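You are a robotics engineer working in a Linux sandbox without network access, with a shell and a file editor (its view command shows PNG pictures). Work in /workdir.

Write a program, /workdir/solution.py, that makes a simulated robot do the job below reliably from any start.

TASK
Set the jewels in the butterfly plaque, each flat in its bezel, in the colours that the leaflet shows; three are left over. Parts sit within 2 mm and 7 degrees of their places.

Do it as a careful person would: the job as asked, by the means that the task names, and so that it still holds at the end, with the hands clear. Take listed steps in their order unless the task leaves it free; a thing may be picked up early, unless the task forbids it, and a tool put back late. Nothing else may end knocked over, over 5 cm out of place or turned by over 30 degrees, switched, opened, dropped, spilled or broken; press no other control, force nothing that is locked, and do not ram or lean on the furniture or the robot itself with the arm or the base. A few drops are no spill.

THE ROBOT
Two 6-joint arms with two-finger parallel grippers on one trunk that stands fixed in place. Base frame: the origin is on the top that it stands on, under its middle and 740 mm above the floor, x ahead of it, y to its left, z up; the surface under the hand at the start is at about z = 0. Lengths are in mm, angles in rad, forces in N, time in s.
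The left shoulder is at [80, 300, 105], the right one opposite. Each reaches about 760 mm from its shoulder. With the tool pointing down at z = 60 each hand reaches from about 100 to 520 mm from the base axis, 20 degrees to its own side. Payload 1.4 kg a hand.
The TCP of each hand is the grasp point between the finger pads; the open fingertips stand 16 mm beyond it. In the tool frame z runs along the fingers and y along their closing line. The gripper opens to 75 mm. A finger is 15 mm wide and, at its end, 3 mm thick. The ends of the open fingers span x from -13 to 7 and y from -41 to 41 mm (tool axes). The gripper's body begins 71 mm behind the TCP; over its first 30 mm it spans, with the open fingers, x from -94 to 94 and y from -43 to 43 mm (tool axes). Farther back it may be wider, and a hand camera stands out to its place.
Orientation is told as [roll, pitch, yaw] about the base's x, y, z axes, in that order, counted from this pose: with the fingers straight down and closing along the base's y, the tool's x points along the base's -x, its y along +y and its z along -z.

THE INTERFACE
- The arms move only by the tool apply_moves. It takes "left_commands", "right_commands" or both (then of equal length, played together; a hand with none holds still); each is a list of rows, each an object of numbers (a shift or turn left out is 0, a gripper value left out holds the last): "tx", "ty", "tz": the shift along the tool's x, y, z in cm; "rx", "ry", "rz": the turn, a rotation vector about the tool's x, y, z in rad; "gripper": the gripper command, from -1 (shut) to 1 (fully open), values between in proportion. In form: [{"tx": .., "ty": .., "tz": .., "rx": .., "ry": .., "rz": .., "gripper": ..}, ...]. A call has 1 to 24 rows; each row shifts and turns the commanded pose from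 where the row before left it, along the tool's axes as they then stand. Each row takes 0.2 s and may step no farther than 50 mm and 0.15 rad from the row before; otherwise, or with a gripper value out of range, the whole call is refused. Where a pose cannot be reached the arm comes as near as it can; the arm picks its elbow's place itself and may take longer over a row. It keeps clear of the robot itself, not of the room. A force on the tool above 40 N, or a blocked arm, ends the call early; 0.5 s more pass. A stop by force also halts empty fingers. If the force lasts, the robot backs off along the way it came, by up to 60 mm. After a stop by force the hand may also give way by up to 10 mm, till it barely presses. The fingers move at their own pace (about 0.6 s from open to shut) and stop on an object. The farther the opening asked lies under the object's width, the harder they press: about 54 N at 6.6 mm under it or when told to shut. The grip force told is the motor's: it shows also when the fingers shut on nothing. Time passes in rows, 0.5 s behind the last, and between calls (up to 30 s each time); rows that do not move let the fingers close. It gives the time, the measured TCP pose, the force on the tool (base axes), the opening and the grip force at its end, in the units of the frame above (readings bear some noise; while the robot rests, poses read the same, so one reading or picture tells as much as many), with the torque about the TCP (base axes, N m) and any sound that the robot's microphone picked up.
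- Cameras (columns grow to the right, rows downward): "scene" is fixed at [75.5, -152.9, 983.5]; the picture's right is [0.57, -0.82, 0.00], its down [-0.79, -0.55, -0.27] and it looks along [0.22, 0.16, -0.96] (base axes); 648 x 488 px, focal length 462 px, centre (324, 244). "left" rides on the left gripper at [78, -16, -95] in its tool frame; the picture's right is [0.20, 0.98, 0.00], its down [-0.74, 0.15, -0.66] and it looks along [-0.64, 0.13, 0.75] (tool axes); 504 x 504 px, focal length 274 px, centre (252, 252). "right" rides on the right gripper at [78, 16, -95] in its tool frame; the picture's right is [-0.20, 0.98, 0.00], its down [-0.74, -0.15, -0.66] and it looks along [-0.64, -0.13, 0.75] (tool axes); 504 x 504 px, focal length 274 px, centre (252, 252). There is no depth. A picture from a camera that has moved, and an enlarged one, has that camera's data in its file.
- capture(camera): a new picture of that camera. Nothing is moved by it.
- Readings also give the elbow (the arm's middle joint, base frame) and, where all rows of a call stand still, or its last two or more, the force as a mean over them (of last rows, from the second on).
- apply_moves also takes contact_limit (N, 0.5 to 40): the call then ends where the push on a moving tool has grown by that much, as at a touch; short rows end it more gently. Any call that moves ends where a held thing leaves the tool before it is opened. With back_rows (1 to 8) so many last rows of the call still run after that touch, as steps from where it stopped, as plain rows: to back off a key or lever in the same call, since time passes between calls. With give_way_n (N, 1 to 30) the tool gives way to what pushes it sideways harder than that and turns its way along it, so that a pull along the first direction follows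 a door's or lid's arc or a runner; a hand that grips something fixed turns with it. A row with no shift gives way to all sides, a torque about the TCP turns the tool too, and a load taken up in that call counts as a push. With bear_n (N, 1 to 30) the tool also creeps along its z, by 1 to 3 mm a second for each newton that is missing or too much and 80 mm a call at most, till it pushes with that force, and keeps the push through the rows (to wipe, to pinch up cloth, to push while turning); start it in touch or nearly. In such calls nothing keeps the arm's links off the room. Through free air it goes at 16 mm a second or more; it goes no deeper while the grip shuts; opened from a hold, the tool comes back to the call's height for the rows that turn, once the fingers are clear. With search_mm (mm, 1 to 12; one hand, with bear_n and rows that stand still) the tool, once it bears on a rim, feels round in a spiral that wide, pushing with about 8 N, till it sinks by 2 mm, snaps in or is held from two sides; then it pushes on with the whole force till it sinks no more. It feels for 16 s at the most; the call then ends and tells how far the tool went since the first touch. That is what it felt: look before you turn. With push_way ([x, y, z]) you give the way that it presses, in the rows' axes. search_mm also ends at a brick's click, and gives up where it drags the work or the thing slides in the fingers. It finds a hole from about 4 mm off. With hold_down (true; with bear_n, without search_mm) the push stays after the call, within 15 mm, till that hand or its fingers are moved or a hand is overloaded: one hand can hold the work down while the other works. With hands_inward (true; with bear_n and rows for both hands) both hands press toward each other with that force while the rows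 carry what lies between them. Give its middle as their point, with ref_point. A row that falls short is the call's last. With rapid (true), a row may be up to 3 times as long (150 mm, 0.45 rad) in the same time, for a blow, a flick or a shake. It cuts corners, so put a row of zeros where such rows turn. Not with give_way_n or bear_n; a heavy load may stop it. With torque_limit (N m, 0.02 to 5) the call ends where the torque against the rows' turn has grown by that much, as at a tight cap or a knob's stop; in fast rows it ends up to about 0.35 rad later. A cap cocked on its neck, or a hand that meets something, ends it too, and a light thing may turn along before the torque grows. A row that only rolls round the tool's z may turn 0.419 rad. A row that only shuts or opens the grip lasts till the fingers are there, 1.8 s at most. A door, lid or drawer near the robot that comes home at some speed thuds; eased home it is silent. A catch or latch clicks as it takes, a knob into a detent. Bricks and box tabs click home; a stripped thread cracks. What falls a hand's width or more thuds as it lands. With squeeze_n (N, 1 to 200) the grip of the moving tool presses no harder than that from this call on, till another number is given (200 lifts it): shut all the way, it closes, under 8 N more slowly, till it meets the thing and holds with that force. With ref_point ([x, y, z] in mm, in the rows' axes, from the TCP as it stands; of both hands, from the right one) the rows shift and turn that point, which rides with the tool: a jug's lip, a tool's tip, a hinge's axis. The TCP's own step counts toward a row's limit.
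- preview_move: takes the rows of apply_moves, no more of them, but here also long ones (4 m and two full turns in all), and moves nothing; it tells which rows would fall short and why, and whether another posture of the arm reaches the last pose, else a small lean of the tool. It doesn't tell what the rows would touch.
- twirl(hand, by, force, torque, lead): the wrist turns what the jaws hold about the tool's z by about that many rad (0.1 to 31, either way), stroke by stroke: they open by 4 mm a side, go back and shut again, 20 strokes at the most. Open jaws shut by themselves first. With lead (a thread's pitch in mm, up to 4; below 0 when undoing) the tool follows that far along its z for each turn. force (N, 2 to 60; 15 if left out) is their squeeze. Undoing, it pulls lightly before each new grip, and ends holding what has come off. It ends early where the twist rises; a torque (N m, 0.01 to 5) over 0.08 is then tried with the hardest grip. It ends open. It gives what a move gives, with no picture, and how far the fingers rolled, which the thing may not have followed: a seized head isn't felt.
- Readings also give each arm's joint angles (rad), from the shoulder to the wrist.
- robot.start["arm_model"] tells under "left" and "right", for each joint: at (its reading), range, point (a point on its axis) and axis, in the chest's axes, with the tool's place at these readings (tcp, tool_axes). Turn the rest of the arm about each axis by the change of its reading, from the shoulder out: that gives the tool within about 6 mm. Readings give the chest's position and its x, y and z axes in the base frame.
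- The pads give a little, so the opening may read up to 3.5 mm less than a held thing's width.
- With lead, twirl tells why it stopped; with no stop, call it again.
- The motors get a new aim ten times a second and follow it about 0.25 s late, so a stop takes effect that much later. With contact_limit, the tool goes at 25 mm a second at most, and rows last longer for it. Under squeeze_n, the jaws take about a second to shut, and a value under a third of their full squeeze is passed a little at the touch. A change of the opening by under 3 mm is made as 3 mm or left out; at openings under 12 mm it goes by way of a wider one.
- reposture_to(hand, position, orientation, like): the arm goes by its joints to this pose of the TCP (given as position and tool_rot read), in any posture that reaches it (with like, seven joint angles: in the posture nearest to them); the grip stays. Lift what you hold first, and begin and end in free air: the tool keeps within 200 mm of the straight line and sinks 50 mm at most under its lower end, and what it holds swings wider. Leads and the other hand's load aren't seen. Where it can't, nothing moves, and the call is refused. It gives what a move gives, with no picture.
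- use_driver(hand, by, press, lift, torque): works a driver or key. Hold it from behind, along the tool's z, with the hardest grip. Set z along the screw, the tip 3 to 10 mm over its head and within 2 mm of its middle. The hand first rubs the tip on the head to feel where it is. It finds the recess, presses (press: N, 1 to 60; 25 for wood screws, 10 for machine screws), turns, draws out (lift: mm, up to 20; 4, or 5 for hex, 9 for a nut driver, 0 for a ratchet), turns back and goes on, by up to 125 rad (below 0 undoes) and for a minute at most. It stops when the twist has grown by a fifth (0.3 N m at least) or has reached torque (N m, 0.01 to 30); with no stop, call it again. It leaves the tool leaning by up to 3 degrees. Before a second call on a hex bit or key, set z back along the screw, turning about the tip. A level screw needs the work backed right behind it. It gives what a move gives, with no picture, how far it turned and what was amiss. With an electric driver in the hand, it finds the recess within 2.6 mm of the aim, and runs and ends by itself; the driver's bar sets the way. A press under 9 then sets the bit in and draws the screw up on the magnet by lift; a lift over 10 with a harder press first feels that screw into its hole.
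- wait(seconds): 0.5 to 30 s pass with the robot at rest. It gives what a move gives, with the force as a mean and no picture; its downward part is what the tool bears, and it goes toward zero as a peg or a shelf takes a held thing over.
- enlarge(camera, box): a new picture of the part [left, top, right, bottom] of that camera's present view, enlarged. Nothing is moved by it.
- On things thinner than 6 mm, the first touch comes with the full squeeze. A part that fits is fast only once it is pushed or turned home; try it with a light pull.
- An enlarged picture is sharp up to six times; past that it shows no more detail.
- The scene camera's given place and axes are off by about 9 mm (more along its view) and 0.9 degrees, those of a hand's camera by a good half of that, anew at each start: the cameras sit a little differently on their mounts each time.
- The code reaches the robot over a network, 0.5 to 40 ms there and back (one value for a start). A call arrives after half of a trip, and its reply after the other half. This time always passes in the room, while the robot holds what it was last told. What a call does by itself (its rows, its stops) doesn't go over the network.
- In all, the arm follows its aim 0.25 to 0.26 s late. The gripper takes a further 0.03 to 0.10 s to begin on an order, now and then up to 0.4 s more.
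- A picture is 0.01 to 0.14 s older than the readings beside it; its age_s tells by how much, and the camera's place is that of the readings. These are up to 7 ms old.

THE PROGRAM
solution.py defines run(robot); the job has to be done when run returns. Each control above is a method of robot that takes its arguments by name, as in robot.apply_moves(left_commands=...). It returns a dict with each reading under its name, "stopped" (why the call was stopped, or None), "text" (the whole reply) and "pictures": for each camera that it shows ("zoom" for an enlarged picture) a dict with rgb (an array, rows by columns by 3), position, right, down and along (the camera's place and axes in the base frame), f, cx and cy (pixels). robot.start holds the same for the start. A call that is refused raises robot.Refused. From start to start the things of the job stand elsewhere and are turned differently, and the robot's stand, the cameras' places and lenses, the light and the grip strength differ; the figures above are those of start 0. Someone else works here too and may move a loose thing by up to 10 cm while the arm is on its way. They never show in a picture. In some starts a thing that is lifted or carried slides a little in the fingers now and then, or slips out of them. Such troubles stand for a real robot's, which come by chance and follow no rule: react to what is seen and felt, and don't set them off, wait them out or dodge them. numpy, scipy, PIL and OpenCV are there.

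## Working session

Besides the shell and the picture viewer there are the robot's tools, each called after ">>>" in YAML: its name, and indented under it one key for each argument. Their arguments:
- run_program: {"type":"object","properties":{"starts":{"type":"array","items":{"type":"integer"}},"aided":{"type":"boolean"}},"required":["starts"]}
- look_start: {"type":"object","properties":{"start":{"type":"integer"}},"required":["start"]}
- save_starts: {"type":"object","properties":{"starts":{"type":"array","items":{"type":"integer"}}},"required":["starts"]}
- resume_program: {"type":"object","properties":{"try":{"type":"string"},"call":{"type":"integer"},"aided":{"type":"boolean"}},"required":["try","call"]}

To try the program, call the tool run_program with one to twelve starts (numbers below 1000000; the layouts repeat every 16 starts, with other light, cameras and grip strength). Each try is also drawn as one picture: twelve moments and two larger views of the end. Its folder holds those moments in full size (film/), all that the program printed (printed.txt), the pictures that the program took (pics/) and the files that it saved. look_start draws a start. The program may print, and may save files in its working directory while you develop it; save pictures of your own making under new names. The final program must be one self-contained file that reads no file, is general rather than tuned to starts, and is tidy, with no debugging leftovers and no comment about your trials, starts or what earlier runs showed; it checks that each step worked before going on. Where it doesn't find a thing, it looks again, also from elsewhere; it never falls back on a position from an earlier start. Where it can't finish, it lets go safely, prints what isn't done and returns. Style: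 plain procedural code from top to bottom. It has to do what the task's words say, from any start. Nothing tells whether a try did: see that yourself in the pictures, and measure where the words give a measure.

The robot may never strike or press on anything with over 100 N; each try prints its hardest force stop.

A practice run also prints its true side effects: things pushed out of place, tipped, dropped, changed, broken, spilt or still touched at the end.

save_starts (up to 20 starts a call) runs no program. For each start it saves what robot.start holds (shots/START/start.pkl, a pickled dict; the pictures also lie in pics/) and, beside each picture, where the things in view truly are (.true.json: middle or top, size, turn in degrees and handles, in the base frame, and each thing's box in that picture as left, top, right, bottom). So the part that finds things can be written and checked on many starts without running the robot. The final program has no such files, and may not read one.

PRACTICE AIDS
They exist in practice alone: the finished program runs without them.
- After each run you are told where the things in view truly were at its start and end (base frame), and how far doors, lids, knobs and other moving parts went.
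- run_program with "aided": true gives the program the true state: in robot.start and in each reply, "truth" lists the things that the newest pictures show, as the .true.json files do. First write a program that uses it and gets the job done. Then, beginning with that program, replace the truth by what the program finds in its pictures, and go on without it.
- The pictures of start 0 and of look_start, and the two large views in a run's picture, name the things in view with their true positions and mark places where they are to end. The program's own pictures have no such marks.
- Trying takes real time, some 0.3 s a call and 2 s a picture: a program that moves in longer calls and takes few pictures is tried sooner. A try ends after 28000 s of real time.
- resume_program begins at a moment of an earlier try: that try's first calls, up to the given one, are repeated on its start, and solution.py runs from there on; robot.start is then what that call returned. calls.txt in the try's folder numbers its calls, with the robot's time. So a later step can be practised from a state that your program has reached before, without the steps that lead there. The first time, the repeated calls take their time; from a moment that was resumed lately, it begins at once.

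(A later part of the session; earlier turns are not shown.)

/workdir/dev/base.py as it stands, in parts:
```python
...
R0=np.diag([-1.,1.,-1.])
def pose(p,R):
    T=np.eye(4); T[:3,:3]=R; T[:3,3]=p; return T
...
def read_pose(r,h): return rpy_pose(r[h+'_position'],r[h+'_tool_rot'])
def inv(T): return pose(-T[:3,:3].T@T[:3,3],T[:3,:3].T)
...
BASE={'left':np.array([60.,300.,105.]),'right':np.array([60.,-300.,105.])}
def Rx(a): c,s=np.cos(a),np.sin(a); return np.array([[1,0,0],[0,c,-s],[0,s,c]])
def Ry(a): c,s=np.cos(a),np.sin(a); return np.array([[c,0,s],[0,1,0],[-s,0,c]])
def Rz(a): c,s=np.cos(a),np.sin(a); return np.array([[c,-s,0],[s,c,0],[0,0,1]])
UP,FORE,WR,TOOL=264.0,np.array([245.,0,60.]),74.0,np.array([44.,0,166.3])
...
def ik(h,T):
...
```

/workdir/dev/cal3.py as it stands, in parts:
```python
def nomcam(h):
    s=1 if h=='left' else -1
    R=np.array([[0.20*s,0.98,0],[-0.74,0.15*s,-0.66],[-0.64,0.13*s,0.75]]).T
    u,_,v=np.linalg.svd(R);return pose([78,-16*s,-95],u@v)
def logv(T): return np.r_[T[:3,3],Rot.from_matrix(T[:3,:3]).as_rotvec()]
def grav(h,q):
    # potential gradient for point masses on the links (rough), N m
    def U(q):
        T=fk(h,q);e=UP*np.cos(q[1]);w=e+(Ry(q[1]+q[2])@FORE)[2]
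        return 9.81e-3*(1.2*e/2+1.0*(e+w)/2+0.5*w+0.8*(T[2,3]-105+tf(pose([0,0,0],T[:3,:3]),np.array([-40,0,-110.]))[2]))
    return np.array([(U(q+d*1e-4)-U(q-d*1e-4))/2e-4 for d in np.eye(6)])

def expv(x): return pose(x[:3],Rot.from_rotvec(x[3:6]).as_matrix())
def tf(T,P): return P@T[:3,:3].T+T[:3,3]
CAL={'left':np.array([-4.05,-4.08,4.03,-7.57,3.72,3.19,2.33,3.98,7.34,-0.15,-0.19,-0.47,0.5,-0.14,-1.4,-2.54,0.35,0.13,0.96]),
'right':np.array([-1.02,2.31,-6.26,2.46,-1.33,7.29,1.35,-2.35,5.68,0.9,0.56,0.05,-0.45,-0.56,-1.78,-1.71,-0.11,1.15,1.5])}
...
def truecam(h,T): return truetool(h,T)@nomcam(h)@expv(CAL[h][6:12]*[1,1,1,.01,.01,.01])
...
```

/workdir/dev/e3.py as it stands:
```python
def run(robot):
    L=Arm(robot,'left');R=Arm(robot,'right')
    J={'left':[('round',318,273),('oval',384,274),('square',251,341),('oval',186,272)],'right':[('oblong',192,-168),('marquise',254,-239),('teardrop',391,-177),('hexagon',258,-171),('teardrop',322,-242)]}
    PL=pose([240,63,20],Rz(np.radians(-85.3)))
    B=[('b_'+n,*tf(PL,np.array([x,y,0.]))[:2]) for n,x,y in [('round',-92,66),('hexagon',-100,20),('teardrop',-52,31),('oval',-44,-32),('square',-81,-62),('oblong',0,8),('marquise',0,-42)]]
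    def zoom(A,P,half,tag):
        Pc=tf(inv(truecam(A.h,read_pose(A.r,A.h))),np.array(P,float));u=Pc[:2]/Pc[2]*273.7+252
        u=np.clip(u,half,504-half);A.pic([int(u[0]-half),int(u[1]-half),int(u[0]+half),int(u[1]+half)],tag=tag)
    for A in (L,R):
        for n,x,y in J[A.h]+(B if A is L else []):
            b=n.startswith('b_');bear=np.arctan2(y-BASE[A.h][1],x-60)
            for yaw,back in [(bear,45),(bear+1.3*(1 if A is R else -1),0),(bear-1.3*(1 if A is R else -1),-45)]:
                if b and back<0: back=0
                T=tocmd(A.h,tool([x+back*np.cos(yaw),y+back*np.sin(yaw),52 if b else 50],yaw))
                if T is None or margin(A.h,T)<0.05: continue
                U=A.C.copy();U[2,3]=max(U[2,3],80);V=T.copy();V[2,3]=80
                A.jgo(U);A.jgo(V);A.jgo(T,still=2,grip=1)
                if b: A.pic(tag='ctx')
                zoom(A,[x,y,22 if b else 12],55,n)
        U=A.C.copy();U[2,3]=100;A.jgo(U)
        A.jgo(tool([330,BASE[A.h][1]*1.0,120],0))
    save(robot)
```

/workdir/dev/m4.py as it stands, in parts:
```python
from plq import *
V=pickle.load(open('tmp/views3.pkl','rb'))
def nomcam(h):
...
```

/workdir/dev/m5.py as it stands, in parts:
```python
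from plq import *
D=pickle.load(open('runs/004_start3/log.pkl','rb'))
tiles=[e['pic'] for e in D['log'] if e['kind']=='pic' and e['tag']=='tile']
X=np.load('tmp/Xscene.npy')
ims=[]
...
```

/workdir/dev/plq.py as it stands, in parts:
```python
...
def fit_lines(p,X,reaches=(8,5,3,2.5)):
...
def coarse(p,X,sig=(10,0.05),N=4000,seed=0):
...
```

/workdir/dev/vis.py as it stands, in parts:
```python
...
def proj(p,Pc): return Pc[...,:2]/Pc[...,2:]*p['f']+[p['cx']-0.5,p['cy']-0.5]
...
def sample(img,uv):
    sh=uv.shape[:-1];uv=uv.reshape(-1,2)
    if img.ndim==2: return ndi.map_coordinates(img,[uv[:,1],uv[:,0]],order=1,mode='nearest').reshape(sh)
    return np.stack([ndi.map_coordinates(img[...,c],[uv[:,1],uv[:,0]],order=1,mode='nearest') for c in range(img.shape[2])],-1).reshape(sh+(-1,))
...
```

View /workdir/tmp/a.png

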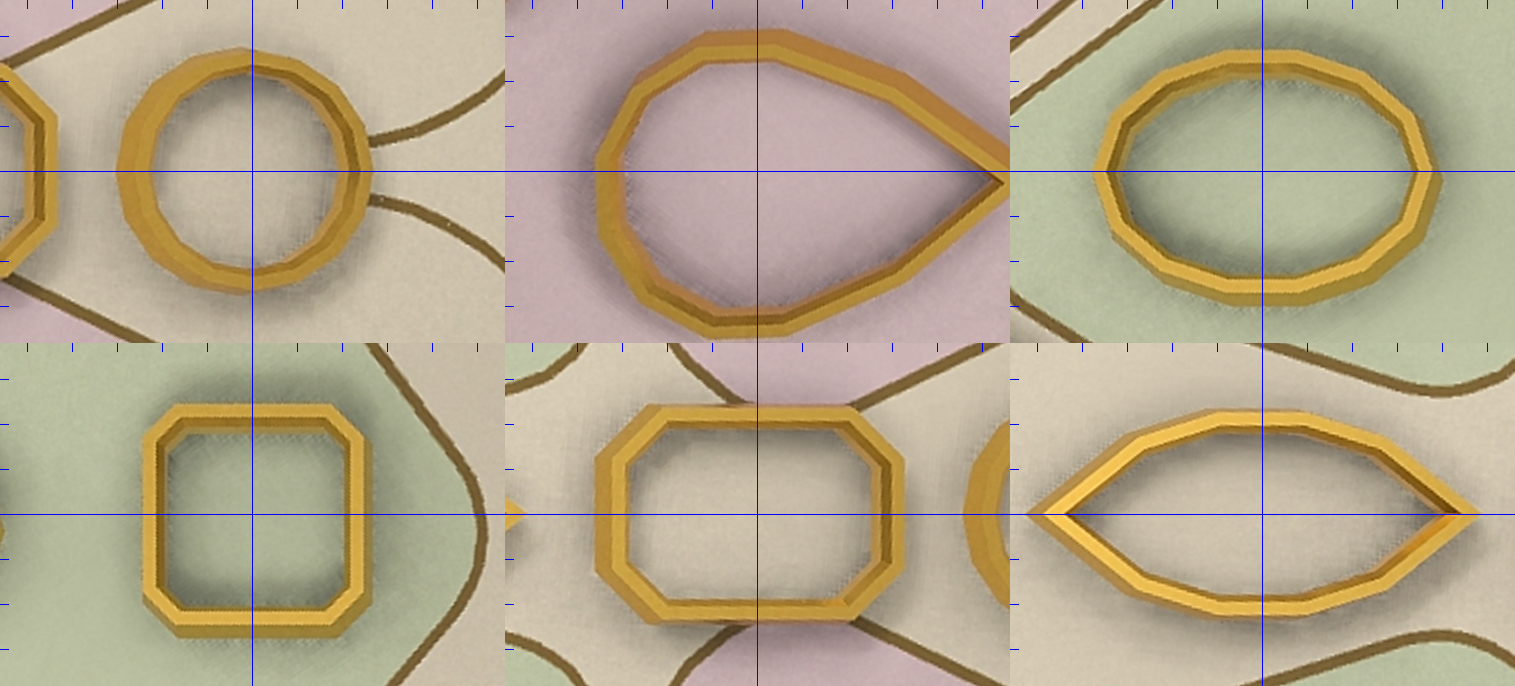

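```bash
cd /workdir; cat > dev/m6.py <<'EOF'
from plq import *
V=[e for e in pickle.load(open('tmp/views3.pkl','rb')) if e['tag']=='view' and e['med']<0.085]
views=[(e['pic'],e['X']) for e in V]
D=pickle.load(open('runs/004_start3/log.pkl','rb'));Xs=np.load('tmp/Xscene.npy')
views+=[(e['pic'],Xs) for e in D['log'] if e['kind']=='pic' and e['tag']=='tile']
def chroma(p):
    f=p['rgb'].astype(np.float32);return (f[...,0]+f[...,1])/2*0.75-f[...,2]
CH=[ndi.gaussian_filter(p['rgb'].astype(np.float32),(0.5,0.5,0)) for p,X in views]
def sym(h): h=np.array(h,float);lo=h[::-1]*[1,-1];return np.vstack([h,lo[abs(lo[:,1])>1e-9]])
def sym2(h): h=np.array(h,float);b=h[::-1]*[-1,1];return sym(np.vstack([h,b[abs(b[:,0])>1e-9]]))
def ngon(n,a,b): t=np.arange(n)*2*np.pi/n;return np.c_[a*np.cos(t),b*np.sin(t)]
def offset(P,d):
    E=np.roll(P,-1,0)-P;N=E[:,::-1]*[1,-1];N/=np.linalg.norm(N,axis=1)[:,None];M=np.roll(N,1,0)
    return P+d*(N+M)/(1+(N*M).sum(1))[:,None]
SH={'round':(lambda v:ngon(16,v[0],v[0]),[11.5]),'hexagon':(lambda v:ngon(6,v[0],v[0]),[13.6]),
 'oval':(lambda v:sym2([(v[0],0),v[1:3],v[3:5],v[5:7]]),[17,15.3,5,10.6,9,3.8,11.3]),
 'square':(lambda v:sym2([(v[0],v[1]),(v[1],v[0])]),[10.5,8]),'oblong':(lambda v:sym2([v[0:2],v[2:4]]),[14.5,5.5,10,10]),
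 'marquise':(lambda v:sym2([(v[0],0),v[1:3],v[3:5]]),[21.5,13,6.5,4.5,9.3]),
 'teardrop':(lambda v:sym([(v[0],0),v[1:3],v[3:5],v[5:7],v[7:9],v[9:11],(v[11],0)]),[27,15,9.5,2.5,14.2,-5,13.8,-12,8.8,-15.5,2,-16])}
SH['teardrop']=(lambda v:sym([(v[0],0),v[1:3],v[3:5],v[5:7],v[7:9],(v[9],v[10])]),[27,15,9.5,2.5,14.2,-5,13.8,-12,8.8,-16,1.5])
PLACE={'round':[(0,46,90),(92,66,0)],'hexagon':[(100,20,15)],'oval':[(44,-32,-40)],'square':[(81,-62,-40)],'oblong':[(0,8,90)],'marquise':[(0,-42,90)],'teardrop':[(54,30,208)]}
def edges(P,pl,prof,p,X,fr):
    T=X@pose([pl[0],pl[1],0],Rz(np.radians(pl[2])))
    out=[]
    for side,rings in ((-1,[(0,0),(prof[0],prof[3])]),(1,[(prof[1],0),(prof[2],prof[3])])):
        c=[]
        for d,z in rings:
            Q=np.c_[offset(P,d),np.full(len(P),z)];Q2=np.roll(Q,-1,0)
            c.append(proj(p,tf(T,Q[:,None]*(1-fr)[None,:,None]+Q2[:,None]*fr[None,:,None])))
        t=c[1][:,-1]-c[1][:,0];n=-t[:,::-1]*[1,-1]*side;n/=np.linalg.norm(n,axis=1)[:,None]
        up=((c[1]-c[0])*n[:,None]).sum(-1)>0
        out.append((np.where(up[...,None],c[1],c[0]).reshape(-1,2),np.repeat(n,len(fr),0)))
    return np.vstack([o[0] for o in out]),np.vstack([o[1] for o in out])
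fr=np.array([.3,.5,.7])
for name,(F,v0) in SH.items():
    pls=PLACE[name];nv=len(v0);x=np.r_[v0,0,1.6,1.6,4,np.ravel(pls)].astype(float)
    def model(x,p,X,k,m):
        pl=x[nv+4+3*k:nv+7+3*k];pl=pl if m==1 else [-pl[0],pl[1],180-pl[2]]
        return edges(F(x[:nv]),pl,x[nv:nv+4],p,X,fr)
    for reach in (1.2,0.8,0.6,0.6):
        obs=[]
        for (p,X),im in zip(views,CH):
            for k in range(len(pls)):
                for m in ((1,-1) if pls[k][0] else (1,)):
                    c=tf(X,np.array([pls[k][0]*m,pls[k][1],0.]));s=p['f']/c[2]
                    if c[2]<30 or s<1.6 or -c@X[:3,2]/np.linalg.norm(c)<0.7: continue
                    uv,n=model(x,p,X,k,m);d=np.linspace(-1,1,31)*reach*s
                    S=lambda o:sample(im,uv[:,None]+n[:,None]*(d+o)[None,:,None])
                    a,b=S(-0.8),S(0.8);g=(b[...,2]-a[...,2])-0.6*(b[...,:2].mean(-1)-a[...,:2].mean(-1))
                    kk=g.argmax(1);j=np.arange(len(kk));ok=(uv>8).all(1)&(uv<np.array(im.shape[1::-1])-8).all(1)&(g[j,kk]>10)&(kk>0)&(kk<30)
                    if ok.mean()>0.4: obs.append((p,X,k,m,ok,(uv+n*d[kk][:,None])[ok],n[ok],s))
        x0=x.copy()
        f=lambda x: np.concatenate([((model(x,p,X,k,m)[0][ok]-uv)*n).sum(1)/s for p,X,k,m,ok,uv,n,s in obs]+[(x-x0)*0.05])
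        r=least_squares(f,x,loss='cauchy',f_scale=0.1,max_nfev=8);x=r.x
    print(name,len(obs),np.median(abs(r.fun)).round(3),'shape',x[:nv].round(2),'prof',x[nv:nv+4].round(2),'at',x[nv+4:].round(2))
EOF
time python3 dev/m6.py
```

```text
round 26 0.08 shape [11.09] prof [0.12 2.72 2.38 3.51] at [ 0.01 46.14 90.18 92.19 66.19 -0.16]
hexagon 17 0.082 shape [13.14] prof [0.14 2.74 2.43 3.45] at [100.23  20.13  14.96]
oval 35 0.081 shape [16.6  14.91  5.15 10.25  9.13  3.66 11.31] prof [0.06 2.73 2.37 3.49] at [ 44.09 -31.99 -39.98]
square 21 0.082 shape [10.08  7.73] prof [0.03 2.73 2.33 3.62] at [ 81.14 -62.07 -39.9 ]
oblong 18 0.08 shape [14.07  5.23  9.76  9.58] prof [0.11 2.71 2.3  3.67] at [-0.    8.08 89.92]
marquise 14 0.082 shape [21.11 12.85  6.58  4.64  9.13] prof [-0.06  2.63  2.25  3.56] at [ -0.01 -42.01  89.91]
teardrop 27 0.067 shape [ 26.56  14.98   9.02   2.4   14.09  -5.25  14.1  -11.84  10.25 -15.56   3.7 ] prof [0.15 2.7  2.24 3.76] at [ 53.14  32.02 212.07]
real	0m17.108s
user	0m23.904s
sys	0m0.371s
```

```bash
cd /workdir; cat > dev/jw.py <<'EOF'
from vis import *
exec(open('/workdir/dev/cal3.py').read())
def sym(h): h=np.array(h,float);lo=h[::-1]*[1,-1];return np.vstack([h,lo[abs(lo[:,1])>1e-9]])
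def sym2(h): h=np.array(h,float);b=h[::-1]*[-1,1];return sym(np.vstack([h,b[abs(b[:,0])>1e-9]]))
def ngon(n,a,b): t=np.arange(n)*2*np.pi/n;return np.c_[a*np.cos(t),b*np.sin(t)]
def offset(P,d):
    E=np.roll(P,-1,0)-P;N=E[:,::-1]*[1,-1];N/=np.linalg.norm(N,axis=1)[:,None];M=np.roll(N,1,0)
    return P+d*(N+M)/(1+(N*M).sum(1))[:,None]
INNER={'round':ngon(16,11.09,11.09),'hexagon':ngon(6,13.14,13.14),'oval':sym2([(16.6,0),(14.91,5.15),(10.25,9.13),(3.66,11.31)]),
'square':sym2([(10.08,7.73),(7.73,10.08)]),'oblong':sym2([(14.07,5.23),(9.76,9.58)]),'marquise':sym2([(21.11,0),(12.85,6.58),(4.64,9.13)]),
'teardrop':sym([(26.56,0),(14.98,9.02),(2.4,14.09),(-5.25,14.1),(-11.84,10.25),(-15.56,3.7)])}
OUT={k:offset(v,-0.58) for k,v in INNER.items()}
def mesh(P,prof,c=0):
    n=len(P);V=np.vstack([np.c_[(P-[c,0])*s+[c,0],np.full(n,z)] for z,s in prof]);K=len(prof)
    faces=[list(range(n))[::-1]]+[[k*n+i,k*n+(i+1)%n,(k+1)*n+(i+1)%n,(k+1)*n+i] for k in range(K-1) for i in range(n)]+[[(K-1)*n+i for i in range(n)]]
    ed={}
    for fi,f in enumerate(faces):
        for a,b in zip(f,f[1:]+f[:1]): ed.setdefault((min(a,b),max(a,b)),[]).append(fi)
    N=np.array([np.cross(V[f[1]]-V[f[0]],V[f[2]]-V[f[1]]) for f in faces]);N/=np.linalg.norm(N,axis=1)[:,None]
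    return V,np.array(list(ed)),np.array(list(ed.values())),N,np.array([V[f[0]] for f in faces])
EOF
cat > dev/m7.py <<'EOF'
from jw import *
for k,v in OUT.items(): print(k,v[(v[:,1]>=-1e-6)&((v[:,0]>=-1e-6)|(k=='teardrop'))].round(2).tolist())
D=pickle.load(open('runs/005_start3/log.pkl','rb'))
P=[e for e in D['log'] if e['kind']=='pic' and e['tag']!='ctx' and e['tag'][:2]!='b_']
TR=[(318,273,-9),(384,274,-20),(251,341,1),(186,272,-10),(192,-168,-2),(254,-239,9),(391,-177,19),(258,-171,17),(322,-242,4)]
views=[]
for i,e in enumerate(P):
    x,y,a=TR[i//3];C=truecam(e['h'],read_pose(e['r'],e['h']));n=e['tag']
    J=pose([x,y,4],Rz(np.radians(a-1.2)))@pose([-(OUT[n][:,0].max()+OUT[n][:,0].min())/2,0,0],np.eye(3))
    p=e['pic'];f=p['rgb'].astype(np.float32);sat=(f.max(-1)-f.min(-1))/(f.max(-1)+10)
    lab,_=ndi.label(ndi.gaussian_filter(sat,1.5)>0.3);m=lab==np.argmax(np.bincount(lab.ravel())[1:])+1
    X=inv(C)@J;V=mesh(OUT[n],[(4,1),(8,1),(13,.8),(16,.5)])[0]
    if m[0].any() or m[-1].any(): continue
    for it in range(3):
        h=cv2.convexHull(proj(p,tf(X,V)).astype(np.float32));M=cv2.moments(h);c=np.array([M['m10'],M['m01']])/M['m00']
        cm=np.array(ndi.center_of_mass(ndi.binary_fill_holes(m)))[::-1];X[:2,3]+=(cm-c)*X[2,3]/p['f']
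    views.append(dict(p=p,X=X,n=n,im=ndi.gaussian_filter(np.sqrt(f),(1,1,0)),X0=X.copy(),i=i))
def prof(g): return [(0,1),(g[0],1),(g[1],1),(g[2],g[3]),(16,g[4])]
def pts(v,g,X,sel=None):
    V,E,F,N,Q=mesh(OUT[v['n']],prof(g),g[5] if v['n']=='teardrop' else 0)
    if sel is None:
        o=inv(X)[:3,3];vis=((o-Q)*N).sum(1)/np.linalg.norm(o-Q,axis=1)>0.0;sel=np.flatnonzero(vis[F].any(1)&(np.linalg.norm(V[E[:,0]]-V[E[:,1]],axis=1)>2)&(abs(V[E[:,0],2]-V[E[:,1],2])<1e-6))
    a,b=V[E[sel,0]],V[E[sel,1]];fr=np.array([.25,.5,.75])[None,:,None]
    uv=proj(v['p'],tf(X,a[:,None]*(1-fr)+b[:,None]*fr));t=uv[:,2]-uv[:,0];n=t[:,::-1]*[1,-1]/np.linalg.norm(t,axis=1)[:,None]
    return uv,n,sel
g=np.array([4,8,13,.8,.5,2.]);
for reach in (1.5,1.2,1.0,0.8,0.6,0.5,0.4):
    for v in views:
        uv,n,sel=pts(v,g,v['X']);s=v['p']['f']/v['X'][2,3];d=np.linspace(-1,1,41)*reach*s
        S=lambda o:sample(v['im'],uv[:,:,None]+n[:,None,None]*(d+o)[None,None,:,None]).mean(1)
        G=np.linalg.norm(S(1)-S(-1),axis=-1);k=G.argmax(1);ok=(G.max(1)>0.35)&(k>0)&(k<40)
        v.update(sel=sel[ok],uv=(uv[:,1]+n*d[k][:,None])[ok],nn=n[ok],s=s)
    def res(v,g,x):
        X=v['X']@expv(x);dX=inv(v['X0'])@X
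        return np.r_[((pts(v,g,X,v['sel'])[0][:,1]-v['uv'])*v['nn']).sum(1)/v['s'],Rot.from_matrix(dX[:3,:3]).as_rotvec()[:2]*30,dX[2,3]*0.03]
    # Gauss-Newton over shape and all poses
    for it in range(3):
        rows=[];rs=[]
        for j,v in enumerate(views):
            r0=res(v,g,np.zeros(6));Jm=np.zeros((len(r0),6+6*len(views)))
            for k in range(6):
                e=np.eye(6)[k]*1e-4;Jm[:,k]=(res(v,g+e,np.zeros(6))-r0)/1e-4;Jm[:,6+6*j+k]=(res(v,g,e)-r0)/1e-4
            w=1/np.sqrt(1+(r0/(reach/4))**2);w[-3:]=1;rows.append(Jm*w[:,None]);rs.append(r0*w)
        x=np.linalg.lstsq(np.vstack(rows),-np.concatenate(rs),rcond=None)[0];g=g+x[:6]
        for j,v in enumerate(views): v['X']=v['X']@expv(x[6+6*j:12+6*j])
    print(reach,g.round(3),np.median(abs(np.concatenate(rs))).round(3))
ims=[]
for v in views:
    print(v['n'][:4],(inv(v['X0'])@v['X'])[2,3].round(1),np.median(abs(res(v,g,np.zeros(6)))).round(2),end=' | ')
    im=(255*(v['p']['rgb']/255*1.6).clip(0,1)**0.7).astype(np.uint8).copy();uv,n,sel=pts(v,g,v['X'])
    for u in uv.reshape(-1,2): cv2.circle(im,tuple(np.rint(u).astype(int).tolist()),2,(0,0,0),-1)
    c=np.clip(uv.mean((0,1)).astype(int),180,324);ims.append(im[c[1]-180:c[1]+180,c[0]-180:c[0]+180])
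ims=[ims[i] for i in (1,4,7,13,15,17,20,22)]
cv2.imwrite('tmp/a.png',np.vstack([np.hstack(ims[:4]),np.hstack(ims[4:])])[:,:,::-1])
EOF
time python3 dev/m7.py
```

```text
round [[10.5, 0.0], [9.7, 4.02], [7.42, 7.42], [4.02, 9.7], [0.0, 10.5]]
hexagon [[12.47, 0.0], [6.24, 10.8]]
oval [[15.99, 0.0], [14.41, 4.81], [9.96, 8.62], [3.57, 10.73]]
square [[9.5, 7.49], [7.49, 9.5]]
oblong [[13.49, 4.99], [9.52, 9.0]]
marquise [[20.18, 0.0], [12.57, 6.06], [4.55, 8.55]]
teardrop [[25.62, 0.0], [14.69, 8.51], [2.29, 13.51], [-5.09, 13.52], [-11.41, 9.83], [-14.98, 3.55]]
1.5 [ 5.234 11.01  14.09   0.826  0.508  3.925] 0.19
1.2 [ 5.279 11.299 14.344  0.827  0.504  3.871] 0.084
1.0 [ 5.274 11.364 14.349  0.826  0.504  3.81 ] 0.079
0.8 [ 5.314 11.391 14.347  0.825  0.503  3.789] 0.067
0.6 [ 5.337 11.422 14.334  0.824  0.502  3.725] 0.054
0.5 [ 5.388 11.464 14.339  0.824  0.502  3.706] 0.052
0.4 [ 5.43  11.503 14.333  0.823  0.501  3.638] 0.047
roun -0.0 0.3 | roun 1.4 0.15 | roun -0.0 0.12 | oval -7.5 0.05 | oval -7.6 0.03 | oval -1.3 0.04 | squa -0.0 0.2 | squa 0.3 0.29 | squa -0.3 0.1 | oval -6.6 0.04 | oval -3.8 0.04 | oval -5.4 0.05 | oblo -0.7 0.03 | oblo -1.8 0.04 | oblo -1.4 0.04 | marq -0.5 0.02 | marq -5.2 0.05 | tear -0.4 0.03 | tear -5.8 0.05 | hexa -0.0 0.26 | hexa -0.3 0.13 | hexa -4.6 0.15 | tear 0.6 0.03 | tear -5.5 0.03 | 
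real	0m10.868s
user	0m13.022s
sys	0m0.175s
```

View /workdir/tmp/a.png

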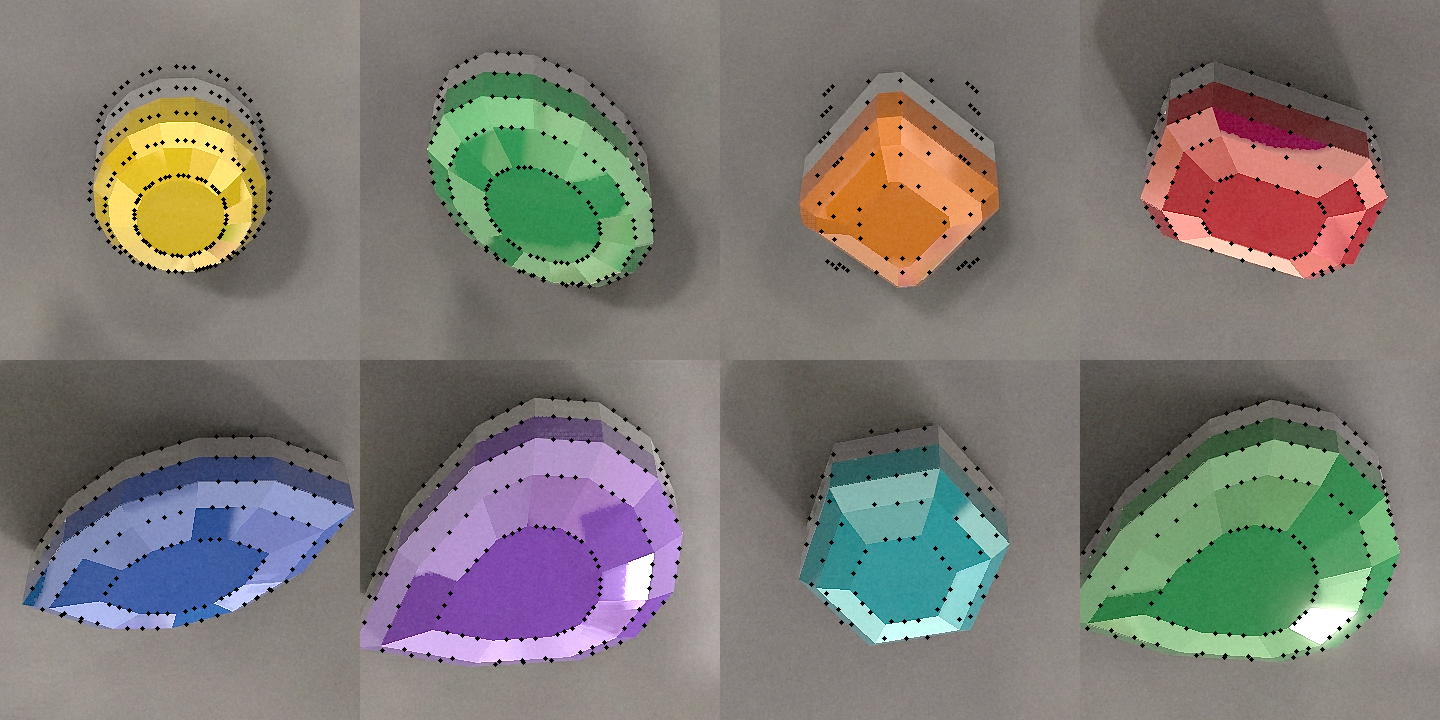

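```bash
cd /workdir; python3 - <<'EOF'
s=open('dev/m7.py').read()
s=s.replace("for k,v in OUT.items(): print","if 0: print")
s=s.replace("[(4,1),(8,1),(13,.8),(16,.5)]","[(5,1),(10.5,1),(14,.82),(16,.5)]")
s=s.replace("g=np.array([4,8,13,.8,.5,2.]);","g=np.array([5,10.5,14,.82,.5,3.5,16]);")
s=s.replace("(16,g[4])","(g[6],g[4])").replace("6+6*len(views)","7+6*len(views)")
s=s.replace("""            for k in range(6):
                e=np.eye(6)[k]*1e-4;Jm[:,k]=(res(v,g+e,np.zeros(6))-r0)/1e-4;Jm[:,6+6*j+k]=(res(v,g,e)-r0)/1e-4""","""            for k in range(7): Jm[:,k]=(res(v,g+np.eye(7)[k]*1e-4,np.zeros(6))-r0)/1e-4
            for k in range(6): Jm[:,7+6*j+k]=(res(v,g,np.eye(6)[k]*1e-4)-r0)/1e-4""")
s=s.replace("g=g+x[:6]","g=g+x[:7]").replace("x[6+6*j:12+6*j]","x[7+6*j:13+6*j]")
s=s.replace("[:2]*30,dX[2,3]*0.03]","[:2]*100,dX[2,3]*(0.5 if reach>0.7 else 0.05),Rot.from_matrix(dX[:3,:3]).as_rotvec()[2]*3]").replace("w[-3:]=1","w[-4:]=1")
s=s.replace("(1.5,1.2,1.0,0.8,0.6,0.5,0.4)","(1.0,1.0,0.8,0.8,0.6,0.5,0.4,0.4)")
s=s.replace("(inv(v['X0'])@v['X'])[2,3].round(1),","(inv(v['X0'])@v['X'])[2,3].round(1),np.degrees(logv(inv(v['X0'])@v['X'])[3:]).round(1),")
open('dev/m7.py','w').write(s)
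EOF
python3 dev/m7.py
```

```text
1.0 [ 4.876 10.63  13.417  0.816  0.497  3.584 14.981] 0.096
1.0 [ 4.841 10.611 13.284  0.815  0.497  3.484 14.855] 0.089
0.8 [ 4.877 10.705 13.359  0.818  0.498  3.426 14.913] 0.072
0.8 [ 4.893 10.721 13.406  0.818  0.499  3.458 14.941] 0.07
0.6 [ 4.993 10.925 13.656  0.821  0.5    3.601 15.227] 0.035
0.5 [ 5.004 10.938 13.644  0.82   0.5    3.569 15.223] 0.029
0.4 [ 4.988 10.931 13.611  0.819  0.499  3.53  15.2  ] 0.027
0.4 [ 5.    10.937 13.614  0.819  0.499  3.529 15.206] 0.024
roun -3.9 [ 0.  0. -0.] 0.02 | roun -3.4 [ 0.   0.  -0.1] 0.04 | roun 0.2 [ 0.  0. -0.] 0.03 | oval -0.6 [0.  0.  3.5] 0.1 | oval -5.6 [0.  0.  0.2] 0.04 | oval 1.0 [ 0.   0.  -0.5] 0.03 | squa -4.1 [ 0.  0. -0.] 0.04 | squa -3.9 [ 0.  0. -0.] 0.06 | squa 1.1 [ 0.  0. -0.] 0.04 | oval -5.2 [0.  0.  0.3] 0.02 | oval -1.8 [ 0.  -0.   0.1] 0.02 | oval -3.5 [ 0.  -0.   0.6] 0.03 | oblo 0.6 [ 0.  -0.   0.4] 0.02 | oblo 0.1 [0.  0.  0.7] 0.01 | oblo 0.8 [-0. -0. -0.] 0.02 | marq 1.6 [-0.   0.   0.3] 0.02 | marq -2.4 [-0.   0.   0.3] 0.03 | tear 1.6 [-0.  -0.   1.2] 0.02 | tear -3.4 [-0.   0.   0.6] 0.02 | hexa 0.3 [-0. -0. -0.] 0.02 | hexa 1.2 [-0. -0. -0.] 0.02 | hexa -0.6 [-0.  0. -0.] 0.02 | tear 2.6 [-0.   0.   0.4] 0.03 | tear -3.0 [-0.   0.  -0.3] 0.02 | 
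```

```bash
cd /workdir; cat > dev/m8.py <<'EOF'
from plq import *
exec(open('/workdir/dev/cal3.py').read())
D=pickle.load(open('runs/005_start3/log.pkl','rb'))
x=CAL['left'];PL=pose(np.array([240,63,20.])+x[12:15],Rz(np.radians(-84)+x[15]/100))
for e in D['log']:
    if e['kind']=='pic' and e['tag']=='ctx':
        p=e['pic'];C=truecam('left',read_pose(e['r'],'left'));X,n,tot,med=fit_lines(p,coarse(p,inv(C)@PL,(4,.02)))
        Ct=PL@inv(X)
        if n>100: print(n,tot,round(med,2),(Ct[:3,3]-C[:3,3]).round(1),np.degrees(Rot.from_matrix(Ct[:3,:3]@C[:3,:3].T).as_rotvec()).round(2),ik('left',read_pose(e['r'],'left')).round(2))
EOF
python3 dev/m8.py | awk 'NR%2==0'
cat >> dev/m7.py <<'EOF'
print()
for v in views:
    e=P[v['i']];C=truecam(e['h'],read_pose(e['r'],e['h']));n=v['n']
    W=C@v['X']@pose([(OUT[n][:,0].max()+OUT[n][:,0].min())/2,0,0],np.eye(3));print(n[:4],e['h'][0],(W[:3,3]-[*TR[v['i']//3][:2],4]).round(1),ik(e['h'],read_pose(e['r'],e['h'])).round(2),v['p']['f'],v['X'][:3,3].round())
EOF
python3 dev/m7.py | tail -24
```

```text
621 1074 0.07 [-4.5 -1.5  2.9] [ 0.45  0.53 -0.05] [-0.89 -0.53  0.68 -0.11 -0.06 -0.46]
641 1074 0.08 [-4.8 -2.1  3.1] [0.3  0.49 0.29] [-0.89 -0.54  0.61 -0.05 -0.06 -0.51]
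612 1074 0.07 [-4.6 -1.3  3.6] [ 0.41  0.5  -0.1 ] [-0.86 -0.57  0.67 -0.08 -0.06 -0.27]
630 1074 0.07 [-5.1 -1.3  3.4] [ 0.42  0.52 -0.  ] [-0.89 -0.58  0.68 -0.08 -0.06 -0.31]
614 1074 0.07 [-5.  -1.5  3.6] [0.47 0.59 0.14] [-0.9  -0.6   0.66 -0.06 -0.06 -0.24]
612 1074 0.08 [-5.  -1.8  3.8] [ 0.44  0.59 -0.17] [-0.91 -0.61  0.66 -0.05 -0.06 -0.23]
637 1074 0.07 [-5.6 -1.9  3.5] [0.42 0.58 0.12] [-0.93 -0.62  0.66 -0.04 -0.06 -0.26]
622 1074 0.07 [-5.6 -1.4  3.7] [0.54 0.58 0.06] [-0.99 -0.62  0.66 -0.04 -0.06 -0.21]
621 1074 0.07 [-5.6 -1.8  3.6] [ 0.58  0.47 -0.07] [-1.01 -0.62  0.66 -0.04 -0.06 -0.2 ]
584 1074 0.07 [-6.  -2.2  3.8] [ 0.73  0.54 -0.13] [-1.04 -0.63  0.66 -0.04 -0.06 -0.25]
roun l [ 4.  -6.  -1.6] [-0.06  0.34  0.13 -0.43 -0.03 -0.03] 1254.2 [ -1. -69. 125.]
roun l [ 4.5 -3.3 -0.9] [-0.22  0.07  0.45 -0.47 -0.04 -1.17] 1254.2 [  1. -36. 159.]
roun l [ 4.2 -3.1 -1.7] [-0.07  0.01  0.51 -0.48 -0.04  1.26] 1254.2 [-13.  -8. 184.]
oval l [ 4.4 -7.2  2.2] [-0.05  0.58 -0.25 -0.3  -0.04 -0.03] 1254.2 [  2. -71. 125.]
oval l [ 4.1 -6.6 -1.9] [-0.16  0.3   0.16 -0.43 -0.04 -1.2 ] 1254.2 [ -3. -35. 161.]
oval l [ 3.9 -5.5 -2.6] [-0.05  0.25  0.24 -0.44 -0.04  1.26] 1254.2 [-15. -11. 183.]
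squa l [ 6.4 -4.3 -1.1] [ 0.25  0.1   0.41 -0.47 -0.03 -0.03] 1254.2 [ -0. -70. 128.]
squa l [ 6.5 -2.6 -0.6] [ 0.06 -0.17  0.68 -0.45 -0.04 -1.13] 1254.2 [  1. -34. 160.]
squa l [ 6.5 -3.  -1.6] [ 0.25 -0.24  0.72 -0.43 -0.04  1.26] 1254.2 [-17. -12. 181.]
oval l [ 5.1 -0.2 -1.4] [-0.17 -0.14  0.66 -0.45 -0.04 -0.03] 1254.2 [  7. -68. 129.]
oval l [ 7.4  0.9 -1.6] [-0.47 -0.44  0.84 -0.32 -0.04 -1.03] 1254.2 [  6. -43. 160.]
oval l [ 6.7  1.8 -1.3] [-0.38 -0.47  0.77 -0.23 -0.03 -0.43] 1254.2 [ 16. -37. 191.]
oblo r [-2.  -0.5 -0.8] [ 0.78  0.04  0.49 -0.56  0.02 -0.06] 1254.2 [ -7. -70. 126.]
oblo r [-2.8 -0.4  0.6] [ 1.   -0.25  0.76 -0.55  0.02  1.01] 1254.2 [  1. -30. 154.]
oblo r [-2.2 -1.   0.3] [ 0.79 -0.32  0.81 -0.53  0.02 -1.36] 1254.2 [  2.   1. 182.]
marq r [-1.7 -3.3 -0.9] [ 0.51 -0.18  0.71 -0.57  0.01  1.02] 1254.2 [  1. -35. 153.]
marq r [-0.9 -5.3 -1.2] [ 0.32 -0.26  0.77 -0.55  0.01 -1.38] 1254.2 [  4.   6. 189.]
tear r [-0.9 -5.2 -1.9] [ 0.49  0.38  0.08 -0.49  0.01  1.09] 1254.2 [  1. -39. 150.]
tear r [-0.1 -6.4 -2.2] [ 0.38  0.32  0.15 -0.5   0.01 -1.37] 1254.2 [ -3.   4. 193.]
hexa r [-1.8 -2.7 -1.6] [ 0.59  0.21  0.28 -0.54  0.01 -0.09] 1254.2 [-14. -71. 126.]
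hexa r [-1.8 -2.3 -0.1] [ 0.76 -0.06  0.6  -0.58  0.01  1.05] 1254.2 [  0. -33. 154.]
hexa r [-1.3 -2.8 -0.4] [ 0.6  -0.13  0.65 -0.57  0.01 -1.38] 1254.2 [  3.   3. 188.]
tear r [-1.4 -5.5 -1.3] [ 0.38  0.07  0.46 -0.56  0.01  1.07] 1254.2 [  4. -40. 152.]
tear r [-1.  -6.3 -1.5] [ 0.23 -0.    0.53 -0.56  0.01 -1.37] 1254.2 [ -3.   3. 191.]
```

```bash
cd /workdir; cat > dev/m9.py <<'EOF'
from plq import *
exec(open('/workdir/dev/cal3.py').read())
V=[e for e in pickle.load(open('tmp/views3.pkl','rb')) if e['med']<0.085 and e['tag']=='view']
D=pickle.load(open('runs/005_start3/log.pkl','rb'))
x=CAL['left'];PL=pose(np.array([240,63,20.])+x[12:15],Rz(np.radians(-84)+x[15]/100))
for e in [e for e in D['log'] if e['kind']=='pic' and e['tag']=='ctx'][::5]:
    p=e['pic'];C=truecam('left',read_pose(e['r'],'left'));X,n,tot,med=fit_lines(p,coarse(p,inv(C)@PL,(4,.02)));V.append(dict(e,X=X))
for e in V: e['X']=e['X'].copy();e['X'][:3,3]/=1.0019
def fk2(h,q,dl):
    A=Rz(q[0]);R=A@Ry(q[1]+q[2]+q[3])
    W=A@([20,0,0]+Ry(q[1])@[0,0,UP+dl[0]]+Ry(q[1]+q[2])@(FORE*(1+dl[1]/252)))+R@[0,0,-WR]
    R=R@Rx(q[4])@Rz(q[5])@R0
    return pose(BASE[h]+dl[2:5],Rot.from_rotvec([dl[5]/100,dl[6]/100,0]).as_matrix())@pose(W+R@TOOL,R)
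piv=pose([0,0,135],np.eye(3))
for h in ['left','right']:
    E=[e for e in V if e['h']==h];Q=[ik(h,read_pose(e['r'],h)) for e in E];G=[grav(h,q) for q in Q]
    def err(x,e,q,g):
        pl=pose(np.array([240,63,20.])+x[12:15],Rz(np.radians(-84)+x[15]/100))
        qq=q+x[:6]/100-np.r_[0,x[16:19],0,0]*g/100+x[26:32]*q/100+x[32:38]*np.cos(q)/100
        A=inv(pl)@fk2(h,qq,x[19:26])@nomcam(h)@expv(x[6:12]*[1,1,1,.01,.01,.01])@piv;B=inv(e['X'])@piv
        return np.r_[B[:3,3]-A[:3,3],Rot.from_matrix(B[:3,:3]@A[:3,:3].T).as_rotvec()*200]
    z=1e-4
    for name,ln,bs,bt,sc,co,sg in [('plain',z,z,z,z,z,1),('len',3,z,z,z,z,1),('base',z,3,z,z,z,1),('tilt',z,3,1,z,z,1),('scale',z,z,z,2,z,1),('scale nosag',z,z,z,2,z,z),('scale+cos',z,z,z,2,2,1),('all',3,3,1,2,2,1)]:
        sig=np.r_[[5]*6,[6]*3,[1]*3,.1,.1,.1,.2,[sg]*3,ln,ln,bs,bs,bs,bt,bt,[sc]*6,[co]*6]
        f=lambda x: np.concatenate([err(x,e,q,g) for e,q,g in zip(E,Q,G)]+[x/sig*0.5])
        r=least_squares(f,np.zeros(38),x_scale=sig);print(h,name,'rms',r.fun[:-38].reshape(-1,6).std(0).round(2),r.x[sig>1e-3][np.r_[0:6,15:(sig>1e-3).sum()]].round(1))
EOF
python3 dev/m9.py
```

```text
left plain rms [0.8  1.17 1.27 0.83 0.93 0.66] [-4.  -3.3  4.2 -5.6  3.6  2.1 -3.6  0.3 -0.4  1. ]
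left len rms [0.77 1.15 0.98 0.49 0.75 0.66] [-4.  -0.3 -0.3 -6.3  3.6  2.1 -3.6  0.1  0.3  0.3  0.2 -7.1]
left base rms [0.73 0.62 0.99 0.59 0.71 0.67] [  0.1  -1.4   0.4  -5.4   3.7   1.6  -0.2   0.2   0.1   0.4 -13.5  -4.1  -0.6]
left tilt rms [0.52 0.53 0.22 0.46 0.37 0.57] [  0.1   0.2   0.4  -5.5   2.1   1.6  -0.1   0.1   0.1   1.1 -11.9  -2.9  -0.7   0.2  -2.1]
left scale rms [0.81 1.   1.17 0.78 0.87 0.75] [-3.7 -4.2  6.1 -5.8  3.5  2.1 -3.7  0.5 -0.5  3.1  0.4 -1.4 -0.1  2.2 -0.3 -0.1]
left scale nosag rms [0.8  1.05 1.22 0.88 0.93 0.76] [-3.6 -2.   3.6 -6.1  3.6  2.  -3.7  0.4  2.   0.   1.1 -0.2 -0.1]
left scale+cos rms [0.84 0.99 1.14 0.78 0.87 0.77] [-2.3 -4.1  5.  -2.8  3.5  1.9 -3.7  0.4 -0.5  3.   1.2 -0.9 -0.   3.3 -0.3 -0.1 -1.1  0.2  1.2 -2.8  0.   0.2]
left all rms [0.45 0.5  0.17 0.39 0.33 0.49] [  0.2  -0.4   0.3  -6.    1.1   1.7  -0.1   0.1   0.2   0.7   0.9   0.  -12.5  -2.   -0.7   0.2  -2.1  -0.3  -0.3  -0.3  -0.6  -1.3   0.   -0.6   0.9  -0.4   0.3   0.8
  -0.1]
right plain rms [1.37 0.99 0.72 0.49 0.67 0.51] [-1.   2.5 -8.5  3.4 -1.4  7.4 -1.6 -0.1  1.4  1.8]
right len rms [1.36 1.   0.6  0.39 0.51 0.51] [-1.  -0.2 -6.1  3.5 -1.4  7.4 -1.6  0.1  1.3  2.   0.5  5.3]
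right base rms [0.47 0.38 0.62 0.42 0.5  0.5 ] [ 0.9 -0.8 -3.5  1.8 -1.4  6.9 -0.1  0.1  1.2  1.5  9.7  3.1  1.2]
right tilt rms [0.37 0.4  0.21 0.36 0.27 0.52] [ 0.8 -0.7 -0.4  2.  -0.5  7.  -0.2  0.1  0.4  1.5 10.5  2.5  0.4 -0.4 -0.9]
right scale rms [0.87 0.49 0.74 0.44 0.65 0.89] [ 0.8  2.  -8.   2.4 -1.4  7.5 -1.5  0.   1.4  0.5 -1.7 -0.9  0.1 -1.1 -0.9  0.1]
right scale nosag rms [0.93 0.48 0.86 0.52 0.68 0.89] [ 0.7  2.2 -1.5  1.7 -1.3  7.5 -1.6 -1.6 -1.2 -0.2 -2.7 -0.7  0.1]
right scale+cos rms [0.86 0.48 0.74 0.44 0.65 0.89] [ 0.1  2.5 -8.8  1.6 -1.3  7.4 -1.5 -0.   1.4  0.5 -1.2 -0.7  0.2 -1.4 -0.9  0.1  0.5 -0.3  0.7  0.8 -0.1  0.2]
right all rms [0.37 0.38 0.18 0.23 0.16 0.48] [ 1.   0.1 -1.4  1.7  0.2  7.1 -0.2  0.   0.5  0.8  0.6 -0.2 10.2  1.8 -0.7 -0.1 -1.1 -0.3  0.1 -0.3 -1.2 -1.2  0.   0.2  0.1 -0.1  0.6 -0.7 -0.1]
```

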